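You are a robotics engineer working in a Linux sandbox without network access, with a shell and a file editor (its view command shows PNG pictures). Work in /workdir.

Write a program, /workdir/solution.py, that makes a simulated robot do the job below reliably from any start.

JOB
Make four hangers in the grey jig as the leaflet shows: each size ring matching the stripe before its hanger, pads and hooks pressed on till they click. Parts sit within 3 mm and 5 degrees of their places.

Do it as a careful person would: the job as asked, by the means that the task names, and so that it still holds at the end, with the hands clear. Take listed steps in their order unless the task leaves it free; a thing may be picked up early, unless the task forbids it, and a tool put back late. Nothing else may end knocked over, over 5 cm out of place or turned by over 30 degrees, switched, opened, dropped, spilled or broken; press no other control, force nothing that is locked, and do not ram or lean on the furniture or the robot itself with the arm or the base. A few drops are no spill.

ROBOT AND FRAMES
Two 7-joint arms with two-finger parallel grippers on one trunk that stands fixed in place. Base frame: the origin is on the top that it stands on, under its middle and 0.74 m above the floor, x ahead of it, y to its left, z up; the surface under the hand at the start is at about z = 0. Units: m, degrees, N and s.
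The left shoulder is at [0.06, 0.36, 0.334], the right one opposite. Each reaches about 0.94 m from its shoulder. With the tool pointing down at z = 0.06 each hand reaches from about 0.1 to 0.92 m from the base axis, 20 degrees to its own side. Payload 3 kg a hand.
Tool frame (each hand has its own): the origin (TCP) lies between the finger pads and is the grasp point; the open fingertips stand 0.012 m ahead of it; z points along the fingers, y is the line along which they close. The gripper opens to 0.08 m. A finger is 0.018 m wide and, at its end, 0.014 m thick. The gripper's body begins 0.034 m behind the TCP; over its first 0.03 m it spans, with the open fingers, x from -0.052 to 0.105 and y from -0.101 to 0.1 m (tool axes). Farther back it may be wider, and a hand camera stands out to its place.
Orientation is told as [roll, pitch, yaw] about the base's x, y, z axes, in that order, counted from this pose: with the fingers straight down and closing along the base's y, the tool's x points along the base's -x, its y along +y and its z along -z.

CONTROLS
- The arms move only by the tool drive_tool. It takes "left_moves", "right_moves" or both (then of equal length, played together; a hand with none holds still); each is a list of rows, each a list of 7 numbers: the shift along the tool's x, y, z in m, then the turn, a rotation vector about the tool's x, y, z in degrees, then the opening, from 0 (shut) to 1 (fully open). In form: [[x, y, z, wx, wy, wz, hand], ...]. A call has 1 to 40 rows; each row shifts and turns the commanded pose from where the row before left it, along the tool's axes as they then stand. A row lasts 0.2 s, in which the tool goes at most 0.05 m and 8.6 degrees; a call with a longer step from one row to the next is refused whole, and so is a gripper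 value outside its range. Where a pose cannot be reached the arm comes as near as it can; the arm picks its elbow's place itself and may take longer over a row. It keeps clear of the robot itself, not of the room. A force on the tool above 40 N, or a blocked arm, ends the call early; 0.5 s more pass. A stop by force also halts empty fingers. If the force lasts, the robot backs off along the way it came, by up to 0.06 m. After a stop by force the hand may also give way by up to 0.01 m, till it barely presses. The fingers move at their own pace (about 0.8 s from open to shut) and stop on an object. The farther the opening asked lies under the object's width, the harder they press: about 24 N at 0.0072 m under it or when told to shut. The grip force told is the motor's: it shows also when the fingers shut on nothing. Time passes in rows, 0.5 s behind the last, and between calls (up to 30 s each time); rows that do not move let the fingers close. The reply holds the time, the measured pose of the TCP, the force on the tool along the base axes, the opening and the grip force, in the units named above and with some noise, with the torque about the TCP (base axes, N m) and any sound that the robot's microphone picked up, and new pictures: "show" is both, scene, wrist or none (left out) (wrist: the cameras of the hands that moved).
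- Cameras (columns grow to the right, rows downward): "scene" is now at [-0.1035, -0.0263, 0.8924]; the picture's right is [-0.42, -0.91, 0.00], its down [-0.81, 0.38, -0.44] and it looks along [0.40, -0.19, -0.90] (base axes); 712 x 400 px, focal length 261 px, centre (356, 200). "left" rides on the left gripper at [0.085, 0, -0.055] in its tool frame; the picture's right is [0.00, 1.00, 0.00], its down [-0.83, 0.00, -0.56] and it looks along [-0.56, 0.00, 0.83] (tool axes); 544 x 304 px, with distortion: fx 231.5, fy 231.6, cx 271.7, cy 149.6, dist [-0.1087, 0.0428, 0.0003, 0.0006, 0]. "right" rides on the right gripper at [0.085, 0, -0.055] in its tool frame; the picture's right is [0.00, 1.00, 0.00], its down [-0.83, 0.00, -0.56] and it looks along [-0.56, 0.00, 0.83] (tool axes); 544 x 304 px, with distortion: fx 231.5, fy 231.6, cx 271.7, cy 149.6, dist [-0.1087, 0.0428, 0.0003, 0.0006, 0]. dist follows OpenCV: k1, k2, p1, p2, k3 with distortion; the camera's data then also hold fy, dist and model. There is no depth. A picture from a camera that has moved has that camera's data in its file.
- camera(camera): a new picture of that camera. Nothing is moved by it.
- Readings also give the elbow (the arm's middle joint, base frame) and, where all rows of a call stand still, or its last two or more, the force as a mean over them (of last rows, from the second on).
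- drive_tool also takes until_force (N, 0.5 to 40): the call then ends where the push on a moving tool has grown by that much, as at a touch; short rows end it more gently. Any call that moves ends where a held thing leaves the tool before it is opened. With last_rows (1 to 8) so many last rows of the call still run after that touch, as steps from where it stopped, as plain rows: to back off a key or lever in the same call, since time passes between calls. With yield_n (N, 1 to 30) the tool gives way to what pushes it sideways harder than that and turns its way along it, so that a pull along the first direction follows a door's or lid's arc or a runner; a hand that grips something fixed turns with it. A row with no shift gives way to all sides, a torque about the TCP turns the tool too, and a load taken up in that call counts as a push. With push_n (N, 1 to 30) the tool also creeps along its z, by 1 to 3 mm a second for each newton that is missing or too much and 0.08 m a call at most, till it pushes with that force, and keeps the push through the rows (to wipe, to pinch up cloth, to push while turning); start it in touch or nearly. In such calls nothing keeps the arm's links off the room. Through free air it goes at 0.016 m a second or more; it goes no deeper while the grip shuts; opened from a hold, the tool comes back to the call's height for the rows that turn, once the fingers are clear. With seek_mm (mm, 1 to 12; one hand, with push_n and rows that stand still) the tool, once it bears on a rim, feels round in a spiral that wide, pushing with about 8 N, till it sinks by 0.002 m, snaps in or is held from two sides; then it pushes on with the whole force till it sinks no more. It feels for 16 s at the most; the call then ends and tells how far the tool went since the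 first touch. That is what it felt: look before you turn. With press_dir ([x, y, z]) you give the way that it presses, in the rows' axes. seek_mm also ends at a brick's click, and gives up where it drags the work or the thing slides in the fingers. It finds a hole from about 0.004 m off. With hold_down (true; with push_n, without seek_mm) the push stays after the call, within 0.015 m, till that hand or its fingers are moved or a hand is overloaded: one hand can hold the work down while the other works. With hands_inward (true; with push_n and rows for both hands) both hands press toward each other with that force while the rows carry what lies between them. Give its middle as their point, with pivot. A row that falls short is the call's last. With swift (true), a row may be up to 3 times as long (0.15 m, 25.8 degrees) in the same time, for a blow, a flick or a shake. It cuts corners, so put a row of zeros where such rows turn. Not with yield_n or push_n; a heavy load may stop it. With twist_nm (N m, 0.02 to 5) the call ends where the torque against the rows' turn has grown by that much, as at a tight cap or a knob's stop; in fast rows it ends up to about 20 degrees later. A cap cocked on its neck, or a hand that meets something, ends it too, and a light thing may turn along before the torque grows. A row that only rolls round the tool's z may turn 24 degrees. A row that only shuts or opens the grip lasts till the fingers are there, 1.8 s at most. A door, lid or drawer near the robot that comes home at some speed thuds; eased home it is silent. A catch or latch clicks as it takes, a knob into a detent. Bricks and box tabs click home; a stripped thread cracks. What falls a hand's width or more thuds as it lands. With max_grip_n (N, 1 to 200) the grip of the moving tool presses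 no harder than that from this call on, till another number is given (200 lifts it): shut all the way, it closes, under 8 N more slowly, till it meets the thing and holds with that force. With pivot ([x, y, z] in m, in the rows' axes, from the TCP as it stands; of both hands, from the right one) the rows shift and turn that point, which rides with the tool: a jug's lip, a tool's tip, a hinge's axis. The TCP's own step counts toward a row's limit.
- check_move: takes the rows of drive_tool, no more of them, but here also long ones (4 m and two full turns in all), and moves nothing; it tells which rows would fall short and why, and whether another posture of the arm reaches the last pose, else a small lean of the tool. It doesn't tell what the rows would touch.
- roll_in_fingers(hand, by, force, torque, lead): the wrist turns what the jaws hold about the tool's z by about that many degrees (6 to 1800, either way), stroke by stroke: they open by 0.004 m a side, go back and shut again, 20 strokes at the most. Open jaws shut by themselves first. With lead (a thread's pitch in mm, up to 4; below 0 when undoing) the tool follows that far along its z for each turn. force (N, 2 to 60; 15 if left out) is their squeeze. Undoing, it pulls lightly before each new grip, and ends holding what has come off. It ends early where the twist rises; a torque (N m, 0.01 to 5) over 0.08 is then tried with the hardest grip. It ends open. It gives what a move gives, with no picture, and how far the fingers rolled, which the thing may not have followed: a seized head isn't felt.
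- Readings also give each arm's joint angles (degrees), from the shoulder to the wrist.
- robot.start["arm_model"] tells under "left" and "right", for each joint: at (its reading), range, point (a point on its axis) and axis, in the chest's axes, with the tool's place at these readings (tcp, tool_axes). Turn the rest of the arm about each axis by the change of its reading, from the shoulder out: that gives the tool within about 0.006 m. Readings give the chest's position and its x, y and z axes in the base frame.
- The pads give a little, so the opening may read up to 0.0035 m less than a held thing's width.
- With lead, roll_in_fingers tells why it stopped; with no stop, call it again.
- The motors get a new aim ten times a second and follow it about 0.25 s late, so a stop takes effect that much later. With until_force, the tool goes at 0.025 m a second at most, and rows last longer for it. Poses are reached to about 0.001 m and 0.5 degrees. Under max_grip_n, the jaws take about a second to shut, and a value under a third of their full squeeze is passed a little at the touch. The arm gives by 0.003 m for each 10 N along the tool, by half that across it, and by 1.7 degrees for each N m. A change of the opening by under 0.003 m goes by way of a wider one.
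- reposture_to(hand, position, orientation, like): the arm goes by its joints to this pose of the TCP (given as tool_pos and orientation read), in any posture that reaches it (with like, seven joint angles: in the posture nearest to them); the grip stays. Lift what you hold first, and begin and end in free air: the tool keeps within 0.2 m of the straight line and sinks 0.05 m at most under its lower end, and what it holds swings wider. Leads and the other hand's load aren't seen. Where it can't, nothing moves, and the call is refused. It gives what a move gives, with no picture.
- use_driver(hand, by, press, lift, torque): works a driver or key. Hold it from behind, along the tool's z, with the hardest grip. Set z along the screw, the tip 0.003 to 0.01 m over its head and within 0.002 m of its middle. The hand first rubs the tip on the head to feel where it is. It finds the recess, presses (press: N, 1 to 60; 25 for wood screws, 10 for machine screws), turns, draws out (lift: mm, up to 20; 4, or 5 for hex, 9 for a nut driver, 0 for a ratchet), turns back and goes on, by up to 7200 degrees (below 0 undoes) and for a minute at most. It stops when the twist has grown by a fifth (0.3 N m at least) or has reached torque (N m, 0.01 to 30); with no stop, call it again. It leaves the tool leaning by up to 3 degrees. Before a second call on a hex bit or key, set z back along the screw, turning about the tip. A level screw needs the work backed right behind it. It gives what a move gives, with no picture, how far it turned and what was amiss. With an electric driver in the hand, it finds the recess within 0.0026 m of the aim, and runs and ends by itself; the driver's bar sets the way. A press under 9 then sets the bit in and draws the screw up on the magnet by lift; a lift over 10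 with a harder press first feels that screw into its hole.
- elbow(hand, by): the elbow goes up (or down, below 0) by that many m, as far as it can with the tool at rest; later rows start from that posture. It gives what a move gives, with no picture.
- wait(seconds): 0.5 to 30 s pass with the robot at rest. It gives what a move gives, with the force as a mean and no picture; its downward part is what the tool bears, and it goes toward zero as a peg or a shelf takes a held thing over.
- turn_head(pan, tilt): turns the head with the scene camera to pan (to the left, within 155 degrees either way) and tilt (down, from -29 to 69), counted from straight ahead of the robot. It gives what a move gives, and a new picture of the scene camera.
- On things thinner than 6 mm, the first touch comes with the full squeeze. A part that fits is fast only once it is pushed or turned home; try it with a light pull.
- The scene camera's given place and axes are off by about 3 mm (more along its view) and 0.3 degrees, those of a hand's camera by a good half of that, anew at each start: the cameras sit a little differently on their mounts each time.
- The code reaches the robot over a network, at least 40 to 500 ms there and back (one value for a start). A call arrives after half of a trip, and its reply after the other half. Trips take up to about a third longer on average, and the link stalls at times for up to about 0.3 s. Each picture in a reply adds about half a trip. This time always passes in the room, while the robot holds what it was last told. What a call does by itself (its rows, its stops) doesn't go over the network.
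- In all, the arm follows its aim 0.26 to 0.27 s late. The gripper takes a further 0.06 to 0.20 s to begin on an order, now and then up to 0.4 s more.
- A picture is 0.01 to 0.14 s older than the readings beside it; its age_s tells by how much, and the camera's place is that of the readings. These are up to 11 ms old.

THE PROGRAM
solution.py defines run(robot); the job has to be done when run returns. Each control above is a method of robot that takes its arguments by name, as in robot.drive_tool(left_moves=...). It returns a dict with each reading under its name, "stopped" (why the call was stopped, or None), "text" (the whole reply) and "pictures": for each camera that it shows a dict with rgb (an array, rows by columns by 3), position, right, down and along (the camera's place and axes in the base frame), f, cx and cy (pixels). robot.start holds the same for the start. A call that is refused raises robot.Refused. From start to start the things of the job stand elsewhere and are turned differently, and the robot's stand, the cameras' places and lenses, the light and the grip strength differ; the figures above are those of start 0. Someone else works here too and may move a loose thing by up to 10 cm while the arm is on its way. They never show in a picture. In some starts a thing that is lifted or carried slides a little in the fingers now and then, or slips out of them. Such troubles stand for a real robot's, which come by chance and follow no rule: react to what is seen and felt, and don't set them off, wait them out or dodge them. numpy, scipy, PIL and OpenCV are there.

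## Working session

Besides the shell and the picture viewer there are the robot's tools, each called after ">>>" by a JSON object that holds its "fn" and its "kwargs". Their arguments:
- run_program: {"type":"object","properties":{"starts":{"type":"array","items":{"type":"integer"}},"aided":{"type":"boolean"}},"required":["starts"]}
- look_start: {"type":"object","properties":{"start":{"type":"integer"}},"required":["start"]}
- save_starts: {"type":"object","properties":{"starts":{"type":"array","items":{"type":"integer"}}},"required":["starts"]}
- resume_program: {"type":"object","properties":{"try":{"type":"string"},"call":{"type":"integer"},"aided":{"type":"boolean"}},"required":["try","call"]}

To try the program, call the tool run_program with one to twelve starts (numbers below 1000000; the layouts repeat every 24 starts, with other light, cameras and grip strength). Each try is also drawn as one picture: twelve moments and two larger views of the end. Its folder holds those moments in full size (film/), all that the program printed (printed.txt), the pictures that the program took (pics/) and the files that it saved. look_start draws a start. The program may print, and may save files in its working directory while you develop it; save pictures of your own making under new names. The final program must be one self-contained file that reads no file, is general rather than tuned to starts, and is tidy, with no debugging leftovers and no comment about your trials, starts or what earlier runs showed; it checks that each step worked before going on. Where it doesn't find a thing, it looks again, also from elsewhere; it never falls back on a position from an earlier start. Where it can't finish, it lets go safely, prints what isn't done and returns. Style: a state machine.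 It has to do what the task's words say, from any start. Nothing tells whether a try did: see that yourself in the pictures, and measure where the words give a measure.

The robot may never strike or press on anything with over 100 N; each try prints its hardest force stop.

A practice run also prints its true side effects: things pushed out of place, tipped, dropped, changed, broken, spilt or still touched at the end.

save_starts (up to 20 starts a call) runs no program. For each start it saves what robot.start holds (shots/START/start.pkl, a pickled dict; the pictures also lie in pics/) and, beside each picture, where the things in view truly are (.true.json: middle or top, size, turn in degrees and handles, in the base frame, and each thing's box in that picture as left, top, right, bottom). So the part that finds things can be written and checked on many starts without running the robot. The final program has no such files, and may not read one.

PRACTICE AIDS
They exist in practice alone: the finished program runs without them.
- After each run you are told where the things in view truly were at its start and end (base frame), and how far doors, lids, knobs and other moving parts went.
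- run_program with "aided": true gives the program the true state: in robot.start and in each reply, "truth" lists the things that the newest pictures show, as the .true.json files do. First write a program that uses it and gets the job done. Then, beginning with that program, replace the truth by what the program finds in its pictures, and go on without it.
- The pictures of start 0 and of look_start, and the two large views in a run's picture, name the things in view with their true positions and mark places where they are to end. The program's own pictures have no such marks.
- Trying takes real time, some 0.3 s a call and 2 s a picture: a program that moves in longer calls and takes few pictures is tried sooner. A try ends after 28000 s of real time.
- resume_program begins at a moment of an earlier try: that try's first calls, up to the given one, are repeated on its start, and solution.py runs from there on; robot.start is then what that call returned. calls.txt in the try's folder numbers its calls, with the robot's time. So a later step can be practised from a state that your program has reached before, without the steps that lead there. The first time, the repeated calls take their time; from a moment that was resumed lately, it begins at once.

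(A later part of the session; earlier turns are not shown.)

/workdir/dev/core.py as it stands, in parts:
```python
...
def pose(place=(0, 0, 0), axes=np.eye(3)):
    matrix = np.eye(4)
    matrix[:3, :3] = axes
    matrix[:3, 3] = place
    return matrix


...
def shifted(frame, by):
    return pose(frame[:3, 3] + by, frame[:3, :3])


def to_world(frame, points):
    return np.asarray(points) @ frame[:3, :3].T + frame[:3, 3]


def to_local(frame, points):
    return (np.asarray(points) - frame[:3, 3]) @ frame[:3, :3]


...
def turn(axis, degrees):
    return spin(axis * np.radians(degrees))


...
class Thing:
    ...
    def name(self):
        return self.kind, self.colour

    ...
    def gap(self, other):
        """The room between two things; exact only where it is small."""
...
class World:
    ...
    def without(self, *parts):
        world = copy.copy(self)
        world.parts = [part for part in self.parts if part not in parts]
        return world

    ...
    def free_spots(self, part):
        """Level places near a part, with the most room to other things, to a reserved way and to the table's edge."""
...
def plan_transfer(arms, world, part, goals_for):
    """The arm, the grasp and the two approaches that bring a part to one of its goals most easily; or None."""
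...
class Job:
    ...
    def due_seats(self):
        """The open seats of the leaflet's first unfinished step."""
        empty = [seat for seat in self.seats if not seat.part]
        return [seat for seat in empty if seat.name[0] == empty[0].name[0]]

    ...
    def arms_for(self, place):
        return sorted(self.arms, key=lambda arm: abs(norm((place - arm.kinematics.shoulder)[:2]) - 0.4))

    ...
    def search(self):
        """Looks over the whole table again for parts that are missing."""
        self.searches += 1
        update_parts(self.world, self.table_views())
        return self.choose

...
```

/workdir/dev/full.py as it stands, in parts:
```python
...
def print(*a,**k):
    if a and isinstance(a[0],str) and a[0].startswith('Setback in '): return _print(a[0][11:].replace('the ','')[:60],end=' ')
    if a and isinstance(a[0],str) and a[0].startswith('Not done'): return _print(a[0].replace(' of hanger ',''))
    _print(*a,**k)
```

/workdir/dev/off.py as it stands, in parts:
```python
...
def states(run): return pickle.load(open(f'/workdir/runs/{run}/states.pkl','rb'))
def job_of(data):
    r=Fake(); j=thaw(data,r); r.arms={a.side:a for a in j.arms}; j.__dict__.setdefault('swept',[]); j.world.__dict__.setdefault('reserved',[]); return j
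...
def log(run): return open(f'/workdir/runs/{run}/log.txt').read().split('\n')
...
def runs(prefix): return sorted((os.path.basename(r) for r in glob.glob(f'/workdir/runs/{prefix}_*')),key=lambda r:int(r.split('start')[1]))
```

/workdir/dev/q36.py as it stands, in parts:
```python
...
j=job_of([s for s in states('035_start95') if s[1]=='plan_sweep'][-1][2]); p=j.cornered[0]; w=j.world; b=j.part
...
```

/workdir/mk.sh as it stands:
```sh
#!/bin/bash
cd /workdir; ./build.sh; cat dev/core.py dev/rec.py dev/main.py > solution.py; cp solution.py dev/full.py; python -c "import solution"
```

View /workdir/v/a.png

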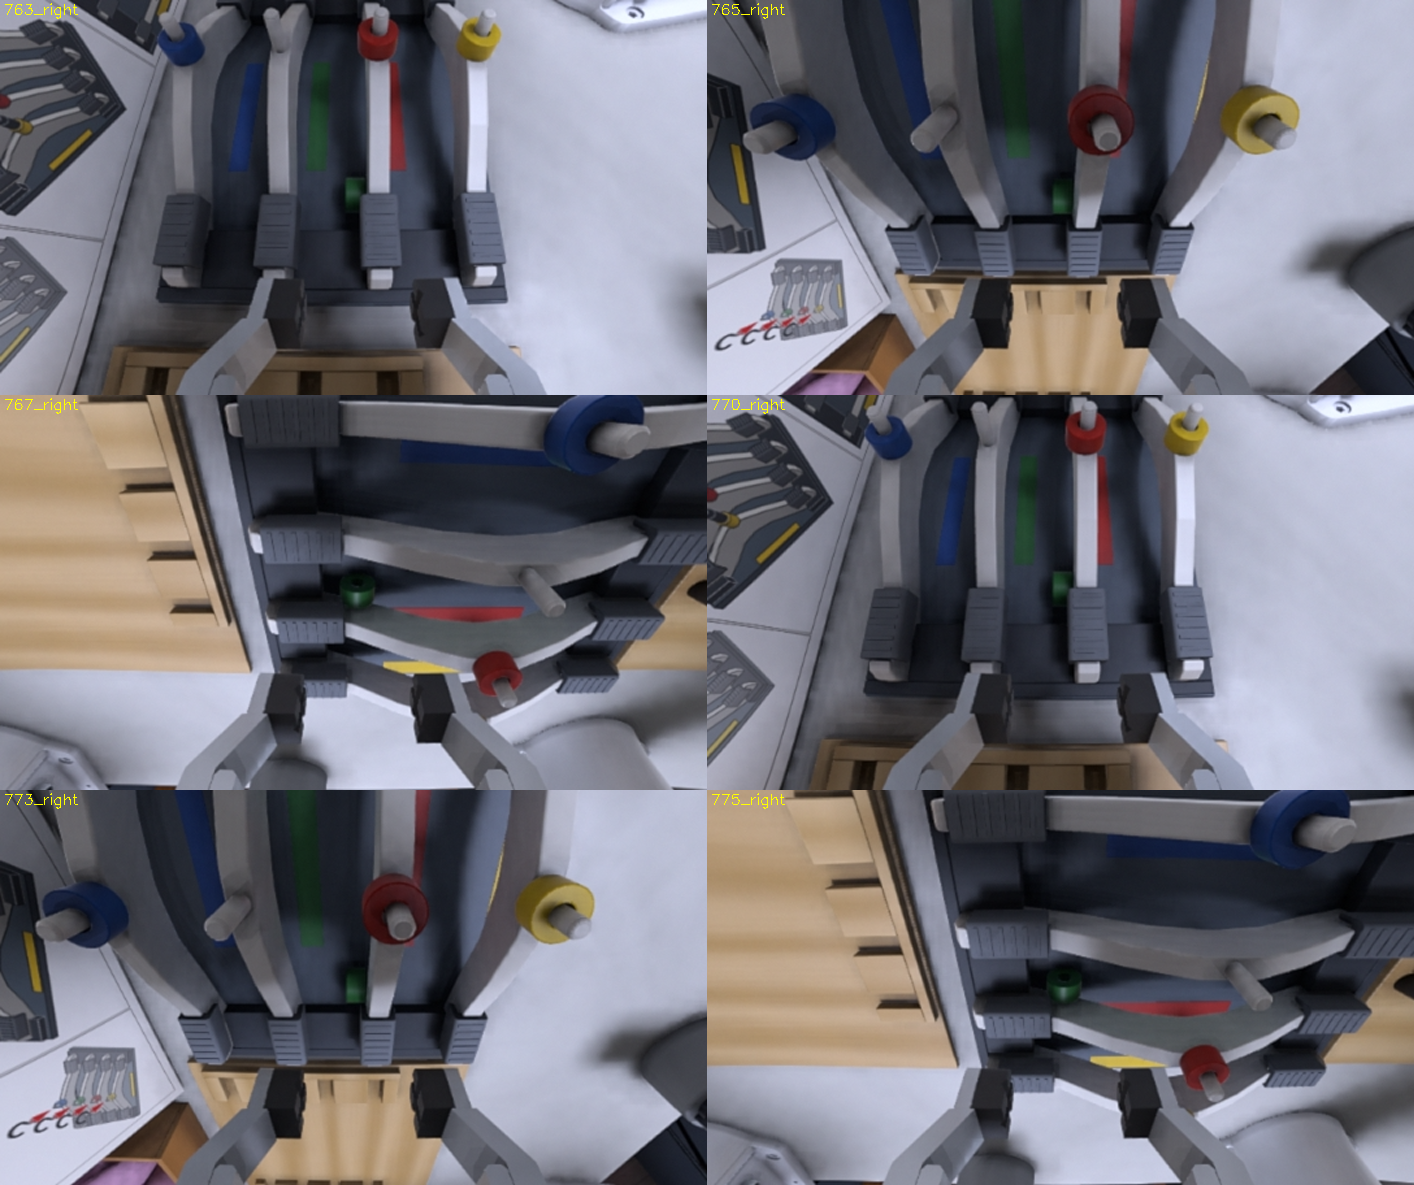

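```bash
cd /workdir; cat src/c_shapes.py src/f_world.py; cat src/a_head.py
```

```text
# ------------------------------------------------------------------------- the kit, the station and the hand (mm)

def mirrored(outlines):
    return [[(side * x, z) for x, z in outline] for outline in outlines for side in (-1, 1)]


BODY_OUTLINES = [[(0, 34), (30, 30), (30, 56), (14, 62), (0, 62)],
                 [(30, 30), (60, 15), (60, 42.4), (40, 52.2), (30, 56)],
                 [(60, 15), (78.5, 8), (78.5, 33), (60, 42.4)],
                 [(78.5, 8), (100, 0), (121.5, 0), (121.5, 28), (78.5, 28)],
                 [(121.5, 0), (128, 0), (130, 4), (130, 20), (126, 30), (122, 32), (121.5, 28)]]
HOOK_WIRE = [(0, 21), (0, 27.2), (14.2, 40.8), (16.9, 48.5), (15.8, 56.1), (11.3, 62.8), (4.8, 66.5), (-2.7, 67),
             (-9.5, 64.3), (-14.7, 58.8), (-17, 51.4), (-16, 44.3)]
PAD_TOP = np.vstack([box((-20, 20), (-10.3, 10.3), (10,)), box((-20, 20), (-10, 10), (17,))])
RIB_PITCH = 6
RING_RIM = lathe([(11, 0), (11, 12), (4.6, 0), (4.6, 12)], 24).reshape(4, 24, 3)

SHAPES = {
    "body": Shape([slab(outline, 6) for outline in mirrored(BODY_OUTLINES)]
                  + [lathe([(4, 61), (4, 85), (3.4, 86)], 12)], 4),
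    "pad": Shape([PAD_TOP] + [box((-20, 20), (7.3 * side, 10.3 * side), (0, 10)) for side in (-1, 1)], 2.5),
    "ring": Shape([RING_RIM[:, np.arange(k, k + 3) % 24].reshape(-1, 3) for k in range(0, 24, 2)], 2.5),
    "hook": Shape([lathe([(7.8, 0), (7.8, 17), (4, 22)], 16)] + wire(HOOK_WIRE, 2.7), 2.5),
}
PART_BALLS = {
    "body": np.array([(x, 0, 50 - 0.33 * abs(x), 24) for x in range(-120, 121, 24)] + [(0, 0, 74, 14)]) * MM,
    "pad": np.array([(-10, 0, 9, 17), (10, 0, 9, 17)]) * MM,
    "ring": np.array([(0, 0, 6, 13)]) * MM,
    "hook": np.array([(0, 0, 12, 15), (0, 0, 50, 22)]) * MM,
}

# Places on a body. A hook in its place lies in the body's plane, its tip to the left as on the leaflet.
PAD_SEATS = [pose((x, 0, 0.018)) for x in (-0.1, 0.1)]
RING_SEAT = pose((0, 0, 0.062))
HOOK_SEAT = pose((0, 0, 0.074))
ACROSS = turn(Z, -90)

# The jig's frame lies on the table under its middle; x runs from each stripe to its slot.
SLOT_X = (np.arange(4) - 1.5) * 0.056
STRIPE_X = SLOT_X - 0.016
STRIPE_Z = 0.0124
STRIPES = Shape([box((-7, 7), (-50, 50), (-0.1, 0)) + (x, 0, STRIPE_Z) for x in STRIPE_X], 5)
JIG_SLOTS = [pose((x, 0, 0.012), ACROSS) for x in SLOT_X]
JIG_BLOCKS = [(-104, -90.5), (-77.5, -34.5), (-21.5, 21.5), (34.5, 77.5), (90.5, 104)]
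JIG = Shape([box((-108, 108), (-140, 140), (0, 12))]
            + [box(xs, (95 * side, 131 * side), (12, 22)) for xs in JIG_BLOCKS for side in (-1, 1)]
            + [box((-104, 104), (131 * side, 139 * side), (12, 22)) for side in (-1, 1)], 8)

BOARD_TOP = 0.008
RACK_SLOTS = [pose((x, 0, BOARD_TOP), ACROSS) for x in (-0.043, 0.001, 0.045, 0.089)]
RACK_BLOCKS = [(-63, -51), (-36, -7), (8, 37), (52, 81), (96, 109)]
RACK = Shape([box((-125, 125), (-140, 140), (0, 8))]
             + [box(xs, (95 * side, 132 * side), (8, 16)) for xs in RACK_BLOCKS for side in (-1, 1)]
             + [box((-63, 109), (132 * side, 138 * side), (8, 16)) for side in (-1, 1)], 8)
BOARD = Shape([box((-110, 110), (-140, 140), (0, 8))]
              + [lathe([(6, 8), (6, 20)], 8) + (0.068, y, 0) for y in (-0.102, -0.034, 0.034, 0.102)], 8)

# The table top and the room round it, in the jig's frame.
TABLE_SPAN = np.array([(-0.385, -0.6), (0.16, 0.6)])
TABLE = Shape([box((-900, 900), (-1300, 1300), (-200, 0))], 500)
CLUTTER = Shape([box((-385, 165), (-600, 600), (0, 90))], 500)
LEAFLET = Shape([slab([(158, 0), (307, 262), (370, 262), (370, 0)], 235)], 10)
BOXES = Shape([box((160, 365), (237 * side, 602 * side), (0, 60)) for side in (-1, 1)], 8)
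CLOTHES = Shape([slab([(172, 60), (221, 125), (360, 125), (360, 60)], 172) + (0, 0.42 * side, 0) for side in (-1, 1)]
                + [box((159, 172), (237 * side, 602 * side), (56, 60)) for side in (-1, 1)], 8)
WALLS = Shape([box((360, 600), (-1300, 1300), (0, 1500)), box((-900, 600), (-1300, -1150), (0, 1500))], 500)
SHELF = Shape([slab([(115, 715), (370, 585), (370, 1300), (115, 1300)], 1300)], 500)
RAIL = Shape([box((30, 125), (615, 1300), (0, 850))], 500)

# The robot's fixed parts: the head's post, and an arm's column with the room that a held part and a hand leave it.
POST = Shape([lathe([(52, 0), (52, 48), (40, 72)], 12), box((-110, 82), (-26, 26), (68, 116))]
             + wire([(-20, 100), (-150, 950)], 32), 8)
COLUMN = Shape([np.vstack([lathe([(74, 0), (74, 25), (60, 140)], 12), box((-155, -30), (-90, 90), (0, 25))]),
                lathe([(58, 140), (58, 333)], 12)], 10)
COLUMN_GUARD = Shape([lathe([(99.2, 30), (99.2, 160)], 64)], 20)
KEEP_OUT = Shape([lathe([(106, 45), (106, 333)], 32)], 40)

# The robot insists on this much extra room round its arms.
SELF_ROOM = 0.024

FINGERTIP = box((-9, 9), (0,), (12,))
PALM = [np.vstack([box((-15, 15), (-98, 98), (-34,)), box((-22, 22), (-104, 104), (-48, -125))]),
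        box((-31, 31), (-50, 50), (-105, -50)),
        box((-53, -31), (-20, 20), (-84, -48)),
        slab([(75, -64), (95, -51), (109, -71), (89, -85)], 14),
        slab([(30, -100), (30, -89), (82, -70), (85, -80)], 8),
        lathe([(46, -180), (46, -105)], 10)]


@lru_cache(maxsize=None)
def hand_shape(opening_mm, with_palm=True):
    half = opening_mm / 2
    fingers = []
    for side in (-1, 1):
        fingers.append(box((-9, 9), (side * half, side * (half + 14)), (-6, 12)))
        fingers.append(np.vstack([box((-9, 9), (side * (half + 8), side * (half + 14)), (-6,)),
                                  box((-11, 11), (side * (half + 8), side * (half + 27)), (-22, -34))]))
    return Shape(fingers + (PALM if with_palm else []), 6)


def hand_at(frame, opening, with_palm=True):
    return Thing("hand", hand_shape(round(opening / MM), with_palm), frame)


# The hand camera's place and axes (right, down, along) in the tool's frame.
CAMERA_MOUNT = pose((0.0851, 0, -0.0556), np.column_stack([Y, turn(Y, -34.2) @ -X, turn(Y, -34.2) @ Z]))


# ------------------------------------------------------------------------------------------ the model of the room

KIT = {("body", ""): 4, ("pad", ""): 8, ("hook", ""): 4, **{("ring", colour): 1 for colour in HUES}}


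class World:
    """All that the robot has to keep clear of."""

    def __init__(self, shoulders):
        self.mounts = [Thing("post", POST, pose(), 0.003)]
        self.mounts += [Thing("column", COLUMN, pose((x, y, 0))) for x, y, _ in shoulders]
        self.keep_outs = [Thing("keep-out", KEEP_OUT, pose((x, y, 0)), 0) for x, y, _ in shoulders]
        self.table = Thing("table", TABLE, pose(), 0.001)
        self.jig = None
        self.room, self.boards, self.parts, self.reserved = [], [], [], []

    def set_jig(self, frame):
        self.jig = Thing("jig", JIG, frame, 0.001)
        self.room = [Thing("leaflet", LEAFLET, frame, 0.008), Thing("boxes", BOXES, frame, 0.0015),
                     Thing("clothes", CLOTHES, frame, 0.003)]
        self.room += [Thing("wall", shape, frame, 0.01) for shape in (WALLS, SHELF, RAIL)]

    @property
    def supports(self):
        return [self.table] + self.boards + ([self.jig] if self.jig else [])

    @property
    def guards(self):
        return [Thing("guard", COLUMN_GUARD, column.frame, 0.001) for column in self.keep_outs]

    @property
    def loose_parts(self):
        return [part for part in self.parts if not part.fitted]

    def missing(self, name):
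        """How many such parts of the kit have not been found."""
        return KIT[name] - sum(part.name == name for part in self.parts)

    def without(self, *parts):
        world = copy.copy(self)
        world.parts = [part for part in self.parts if part not in parts]
        return world

    def things(self, *left_out):
        return [thing for thing in self.mounts + self.supports + self.room + self.parts if thing not in left_out]

    def near(self, point, reach, *left_out):
        distances = {thing: thing.distance(point) for thing in self.things(*left_out)}
        return sorted((thing for thing in distances if distances[thing] < reach), key=distances.get)

    def screens(self, point, *left_out):
        """The things that may hide a place from a camera."""
        return [thing for thing in self.near(point, 0.16, *left_out)
                if thing.kind not in ("table", "wall", "clothes", "leaflet")]

    def gaps(self, balls, *left_out):
        """For each row of balls, the least gap to a thing."""
        flat = balls.reshape(-1, 4)
        gaps = np.full(len(flat), 0.05)
        for thing in self.things(*left_out):
            local = to_local(thing.frame, flat[:, :3])
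            radii = flat[:, 3] + SELF_ROOM * (thing.kind == "column")
            close = (abs(local - thing.shape.middle) - thing.shape.half).max(1) - radii < gaps
            if close.any():
                gaps[close] = np.minimum(gaps[close], thing.shape.distance(local[close]) - radii[close])
        return gaps.reshape(balls.shape[:-1]).min(-1)

    def overhang(self, points, far_side=True):
        """How far points lie outside the free part of the table top; negative within it."""
        flat = to_local(self.jig.frame, points)[..., :2]
        return np.maximum(TABLE_SPAN[0] - flat, flat - TABLE_SPAN[1] - (not far_side, 0)).max(-1)

    def off_columns(self, point):
        """The level shift to a point from the axis of the nearer arm's column."""
        return min(((point - column.frame[:3, 3]) * (X + Y) for column in self.keep_outs), key=norm)

    def floor(self, points):
        """The heights of the supports under points."""
        above, below = 100 * Z, points * (1, 1, 0)
        return 100 * (1 - np.min([thing.shape.entry(to_local(thing.frame, above), to_local(thing.frame, below))[0]
                                  for thing in self.supports], axis=0))

    def has_room_for(self, part):
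        """Whether a part that is set down so is wholly on one level of the table and apart from other things."""
        points = to_world(part.frame, part.shape.points[::5])
        return (self.overhang(points).max() < -0.02 and np.ptp(self.floor(points)) < MM
                and all(part.gap(thing) > 0.008 for thing in self.near(part.middle, 0.16, *self.supports)))

    def free_spots(self, part):
        """Level places near a part, with the most room to other things, to a reserved way and to the table's edge."""
        xs, ys = (np.arange(low + 0.07, high - 0.07, 0.02) for low, high in TABLE_SPAN.T)
        spots = to_world(self.jig.frame, [(x, y, 0) for x in xs for y in ys])
        spots[:, 2] = self.floor(spots)
        level = spots[:, 2] < 0.01
        for offset in lathe([(14, 0), (28, 0), (min(part.shape.radius / MM + 12, 50), 0)], 10):
            level &= abs(self.floor(spots + offset) - spots[:, 2]) < MM
        spots = spots[level]
        rooms = [thing.distance(spots + 0.015 * Z) / (0.13 if thing.top[2] > 0.035 else 0.06)
                 for thing in self.things(part, *self.supports) + self.reserved]
        rooms += [mount.distance(spots + 0.1 * Z) / 0.25 for mount in self.mounts if mount.kind == "column"]
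        rooms += [-self.overhang(spots, far_side=False) / 0.22]
        costs = norm(spots - part.middle) - np.minimum(np.min(rooms, axis=0), 1)
        chosen = []
        count, apart = (30, 0.05) if part.kind == "body" else (3, 0.15)
        for spot in spots[np.argsort(costs)]:
            if len(chosen) < count and all(norm(spot - other) > apart for other in chosen):
                chosen.append(spot)
        return chosen


"""Makes four child's hangers in the jig: bodies, then shoulder pads, size rings and hooks.

Parts are found by fitting their shapes to the hand cameras' pictures. Grasps, postures and paths are planned
against a model of the station. A state machine (class Job, at the end) carries out and checks each step.
"""
import copy
import heapq
import itertools
from contextlib import suppress
from dataclasses import dataclass, field, replace
from functools import cached_property, lru_cache

import cv2
import numpy as np
from scipy.optimize import least_squares
from scipy.spatial import ConvexHull
from scipy.spatial.transform import Rotation
```

```bash
cd /workdir; cat dev/rec.py; ls dev | tr '\n' ' '; cat dev/res*.py 2>/dev/null | head -30; ls runs | grep "^038" | tr '\n' ' '; cat dev/verify.py
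```

```text
import pickle, time as _time
class Rec:
    """dev only: records pictures with readings"""
    def __init__(s,robot):
        s._r=robot; s.start=robot.start; s.Refused=robot.Refused; s.n=0; s.last=robot.start; s.t0=_time.time(); s.c0=_time.process_time()
        if 'arm_model' not in s.start:
            s.start=dict(robot.wait(seconds=.5)); s.start['pictures']={}
            rng=[[-164,164],[-99,99],[-164,164],[6,174],[-164,164],[-33,179],[-209,119]]
            s.start['arm_model']={h:{'point':[[.06,y,0]],'range':rng} for h,y in(('left',.36),('right',-.36))}
        s.log=open('log.txt','w')
    def __getattr__(s,name):
        f=getattr(s._r,name)
        def call(**k):
            s.n+=1
            try: r=f(**k)
            except s.Refused as e:
                print(s.n,name,'REFUSED',e,k.get('hand'),np.round(k.get('like',[])).astype(int).tolist(),file=s.log,flush=True); raise
            if 'left_width' in r: s.last={a:b for a,b in r.items() if a not in('pictures','truth','text')}
            for c,p in (r.get('pictures') or {}).items():
                d={a:b for a,b in p.items() if a!='rgb'}; d['png']=cv2.imencode('.png',np.asarray(p['rgb']))[1]; d['truth']=r.get('truth'); d['read']=s.last; d['cam']=c
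                pickle.dump(d,open(f'p{s.n:04d}.pkl','wb'))
            h=k.get('hand') or k.get('camera') or ('left' if 'left_moves' in k else 'right')
            ex={a:b for a,b in r.items() if not a.startswith(('left_','right_','chest','head ','time','text','stopped','pictures','truth','stops','every')) and 'allow' not in a}
            o={a:b for a,b in k.items() if a not in('left_moves','right_moves','hand','position','orientation','like','camera','press_dir')}
            print(s.n,name[:5],h[0],o or '',*[r.get(a,'') for a in('time_s',h+'_tool_pos',h+'_orientation',h+'_wrist_force',h+'_width')],(r.get('stopped') or '')[:110],ex or '',(f"off{abs(np.subtract(k['like'],r[h+'_joint angles'])).max():.0f} "+str(np.round(r[h+'_joint angles']).astype(int).tolist())) if name=='reposture_to' else '',file=s.log,flush=True)
            s.reply=r
            if r.get('pictures'): s.truth=r.get('truth')
            return r
        return call
    def note(s,*a): print('#',*a,file=s.log,flush=True)
a1.py a10.py a2.py a3.py a4.py a5.py a6.py a7.py a8.py a9.py b1.py b2.py b3.py b4.py bodycases.pkl bodyworlds.pkl c1.py c2.py c3.py c4.py c5.py c6.py c7.py c8.py collect.py core.py cp.py data.py e1.py e10.py e2.py e3.py e4.py e5.py e6.py e7.py e8.py e9.py ed.py full.py full_old.py hd.py ih0.pkl ih1.pkl ins.py k1.py k2.py k3.py k4.py k5.py lg.py lib0.py lib1.py lint.py m.py main.py mock.py o0 o0.txt o1 o1.txt off.py p1.py p10.py p2.py p3.py p4.py p5.py p6.py p7.py p8.py p9.py q1.py q10.py q11.py q12.py q13.py q14.py q15.py q16.py q17.py q18.py q19.py q2.py q20.py q21.py q22.py q23.py q24.py q25.py q3.py q30.py q31.py q32.py q33.py q34.py q35.py q36.py q37.py q38.py q4.py q5.py q6.py q7.py q8.py q9.py rec.py res.py t1.py t10.py t11.py t12.py t13.py t14.py t15.py t16.py t17.py t18.py t19.py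 t2.py t3.py t4.py t5.py t6.py t7.py t8.py t9.py top.py v1.py verify.py why.py x.py x_probe.py # res.py RUN N STATE [extra.py]: solution.py that resumes at that state
from off import *
run,n,name=sys.argv[1],int(sys.argv[2]),sys.argv[3]
k,nm,d=[s for s in states(run) if s[0]<=n and s[1]==name][-1]
src=open('/workdir/dev/full.py').read().replace('RESUME=None',f'RESUME=({name!r},{base64.b64encode(d)!r},{k})')
if len(sys.argv)>4: src+=open(sys.argv[4]).read()
open('/workdir/solution.py','w').write(src); print('call',k)
038_start102 038_start104 038_start105 038_start109 038_start110 038_start111 038_start112 038_start114 038_start115 038_start116 038_start117 038_start119 """measures all 20 parts in the last three pictures of each run"""
from off import *
import json
def load(f,L):
    d=json.load(open(f[:-4]+'.json')); d['rgb']=cv2.imread(f)[:,:,::-1].copy(); v=View(d,L[f.split('_')[-1][:-4]])
    v.blockers.append(hand_at(v.told@inverse(CAMERA_MOUNT),.08 if len(L)==2 else .03,False)); return v
ims=[]
for r in [r for p in sys.argv[1:] for r in (runs(p) if 'start' not in p else [p])]:
    F=sorted((f for f in glob.glob(f'/workdir/runs/{r}/pics/*.png') if 'scene' not in f and '/000_' not in f),key=lambda f:int(os.path.basename(f).split('_')[0]))
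    L={'left':Lens(),'right':Lens()}; V=[load(f,L) for f in F[:18]]
    jig,colours=find_jig([v for v in V if v.eye[2]<.24]); jig=calibrate(jig,V); L['end']=1
    V=[load(f,L) for f in F[-3:]]
    seats=leaflet_seats(jig,colours); P=[Thing(s.name[0],SHAPES[s.name[0]],s.frame,colour=s.name[1]) for s in seats]
    st=Thing('stripes',STRIPES,jig); fit(st,V,P,creases=False,**ON_THE_LEVEL)
    for p in P: p.frame=st.frame@inverse(jig)@p.frame
    out={}
    for s,p in zip(seats,P):
        q=replace(p); scr=[k for k in P if k is not p]; fit(q,V,scr,reaches=(3,2,1.5,1),shift_mm=3,turn_deg=3)
        ang=q.tilt if p.kind=='ring' else np.degrees(norm(spin_of(inverse(p.frame)@q.frame)))
        sup=edge_support(q,V,scr,creases=True)
        if p.kind=='ring':
            c=max(HUES,key=lambda c:sum(np.nansum(looks(v,'ring',c)[0][v.outline([p])>0]) for v in V))
            if c!=p.colour: print('  WRONG COLOUR',s.label,c)
        out.setdefault(p.kind,[]).append((norm(q.middle-p.middle)*1e3,ang,-sup))
    print(r,' '.join(f'{k}: {m[0]:.1f}mm {m[1]:.1f}deg s{-m[2]:.2f} |' for k in out for m in [np.max(out[k],0)]))
    v=max(V,key=lambda v:abs((v.eye-jig[:3,3])[0])); ims.append(crop(v,jig[:3,3]+.07*Z,size=.34,px=330,text=r))
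sheet(ims,min(4,len(ims)))
```

```bash
cd /workdir; ./mk.sh; cp dev/core.py solution.py; cd dev; export OMP_NUM_THREADS=1 OPENBLAS_NUM_THREADS=1; nproc; cat > r1.py <<'E'
from off import *
n=0;tot=0;R=0
for pre in ('022','027','029','033','035','036','037','038'):
  for r in runs(pre):
    try: L=log(r); S=states(r); j=job_of([s for s in S if s[1]=='choose'][0][2])
    except Exception as e: continue
    R+=1
    for i,l in enumerate(L):
        if l.startswith('# TROUBLE') and ('left the tool' in l or 'slipped' in l):
            tot+=1
            prev=[x for x in L[:i] if not x.startswith('#') and re.search(r'\[[-\d., ]+\] \[',x)][-1]
            p=np.array(eval(re.search(r'\d (\[[-\d., e]+\]) \[',prev).group(1)))
            loc=to_local(j.world.jig.frame,p)
            over=abs(loc[0])<.108 and abs(loc[1])<.14
            n+=over
            if over: print(r,l.split()[2],re.search(r'(body|pad|ring|hook)\[',l).group(1),loc.round(3))
print(R,'runs',tot,'slips',n,'over the jig')
E
python r1.py
```

```text
1
029_start47 check_hold body [ 0.085 -0.002  0.14 ]
029_start47 replan body [ 0.085 -0.002  0.14 ]
033_start54 carry hook [ 0.044 -0.037  0.214]
033_start70 check_hold hook [0.088 0.003 0.155]
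033_start70 insert hook [0.088 0.003 0.155]
037_start96 check_hold body [-0.027 -0.05   0.12 ]
037_start96 carry body [-0.027 -0.05   0.12 ]
038_start111 carry pad [ 0.084 -0.104  0.099]
038_start111 carry pad [ 0.06  -0.118  0.178]
55 runs 40 slips 9 over the jig
```

```bash
cd /workdir/dev; export OMP_NUM_THREADS=1 OPENBLAS_NUM_THREADS=1; cat > r2.py <<'E'
from off import *
def cases(seed,count,kinds=('pad','ring','hook')):
    rng=np.random.default_rng(seed); RS=runs('038')
    for i in range(count):
        r=RS[i%len(RS)]; kind=kinds[(i//len(RS)+i)%len(kinds)]
        S=[s for s in states(r) if s[1]=='plan']
        C=[s for s in S if job_of(s[2]).part.kind==kind and job_of(s[2]).due_seats[0].name[0]==kind]
        j=job_of(C[rng.integers(len(C))][2]); w=j.world; p=j.part
        while True:
            ax=turn(Z,rng.uniform(0,360))@turn(X,rng.choice({'pad':(0,90,180),'ring':(0,0,90),'hook':(96,-96)}[kind]))
            f=pose(to_world(w.jig.frame,(rng.uniform(-.1,.1),rng.uniform(-.09,.09),0))-ax@p.shape.middle,ax); p.frame=f
            p.frame=shifted(f,(.012-p.bottom)*Z)
            if min(p.gap(t) for t in w.without(p).parts)>0 and p.gap(w.jig)>-.0006: break
        yield r,j
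if __name__=='__main__':
  for r,j in cases(0,45):
    w,p=j.world,j.part; arms=j.arms_for(p.middle); t=time.time()
    goals=j.goals(spot_goals,w.free_spots(p))
    B=sorted((s.part for s in j.seats[:4]),key=lambda b:abs(to_local(b.frame,p.middle)[1]))
    need=None
    for k in range(4):
        out=[q for b in B[:k] for q in w.parts if q.fitted and abs(to_local(b.frame,q.middle)[1])<.01]
        if plan_transfer(arms,w.without(*out),p,goals): need=k; break
    print(r,p.kind,to_local(w.jig.frame,p.middle).round(3),round(p.tilt),'need',need,f'{time.time()-t:.0f}s',flush=True)
E
timeout 570 python r2.py
```

```text
038_start102 pad [0.073 0.007 0.02 ] 180 need 1 5s
038_start104 ring [ 0.023 -0.021  0.018] 0 need 1 13s
038_start105 hook [0.037 0.027 0.018] 96 need 2 14s
038_start109 pad [-0.073  0.04   0.021] 180 need 1 8s
038_start110 ring [-0.003  0.07   0.018] 0 need 2 13s
038_start111 hook [ 0.014 -0.032  0.018] 96 need 1 11s
038_start112 pad [-0.052  0.068  0.022] 90 need 2 9s
038_start114 ring [-0.07  -0.009  0.023] 90 need 1 30s
038_start115 hook [-0.09  -0.017  0.018] 96 need 1 9s
038_start116 pad [ 0.016 -0.036  0.02 ] 180 need 1 5s
038_start117 ring [ 0.088 -0.024  0.023] 90 need 1 14s
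038_start119 hook [ 0.085 -0.011  0.018] 96 need 1 6s
038_start102 ring [-0.015  0.022  0.018] 0 need 1 8s
038_start104 hook [-0.008  0.046  0.018] 96 need 2 22s
038_start105 pad [ 0.057 -0.015  0.022] 90 need 1 6s
038_start109 ring [-0.054  0.054  0.018] 0 need 1 11s
038_start110 hook [ 0.008 -0.01   0.018] 96 need 2 17s
038_start111 pad [0.046 0.021 0.021] 180 need 1 18s
038_start112 ring [-0.031 -0.013  0.018] 0 need 1 10s
038_start114 hook [-0.048 -0.046  0.018] 96 need 2 11s
038_start115 pad [-0.075 -0.038  0.021] 0 need 1 9s
038_start116 ring [0.062 0.011 0.023] 90 need 1 15s
038_start117 hook [0.064 0.023 0.018] 96 need 1 6s
038_start119 pad [0.011 0.017 0.022] 90 need 1 6s
038_start102 hook [ 0.065 -0.015  0.018] 96 need 1 7s
038_start104 pad [ 0.002 -0.028  0.022] 90 need 1 7s
038_start105 ring [-0.063  0.068  0.023] 90 need 1 7s
038_start109 hook [0.092 0.077 0.018] 96 need 2 13s
038_start110 pad [-0.051 -0.065  0.022] 90 need 1 8s
038_start111 ring [-0.067 -0.019  0.018] 0 need 1 8s
038_start112 hook [ 0.016 -0.055  0.018] 96 need 2 16s
038_start114 pad [-0.061  0.014  0.022] 90 need 1 8s
038_start115 ring [-0.086 -0.     0.018] 0 need 0 10s
038_start116 hook [0.083 0.048 0.018] 96 need 1 8s
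038_start117 pad [-0.001 -0.061  0.021] 180 need 2 9s
038_start119 ring [ 0.042 -0.007  0.018] 0 need 1 7s
038_start102 pad [-0.081  0.014  0.02 ] 180 need 1 23s
038_start104 ring [0.021 0.028 0.023] 90 need 1 8s
038_start105 hook [ 0.067 -0.021  0.018] 96 need 1 6s
038_start109 pad [ 0.056 -0.003  0.021] 180 need 1 5s
038_start110 ring [-0.083  0.038  0.018] 0 need 1 10s
038_start111 hook [-0.036  0.053  0.018] 96 need 1 7s
038_start112 pad [-0.017  0.007  0.022] 90 need 1 7s
038_start114 ring [-0.1    0.044  0.023] 90 need 0 7s
038_start115 hook [0.041 0.058 0.018] 96 need 2 13s
```

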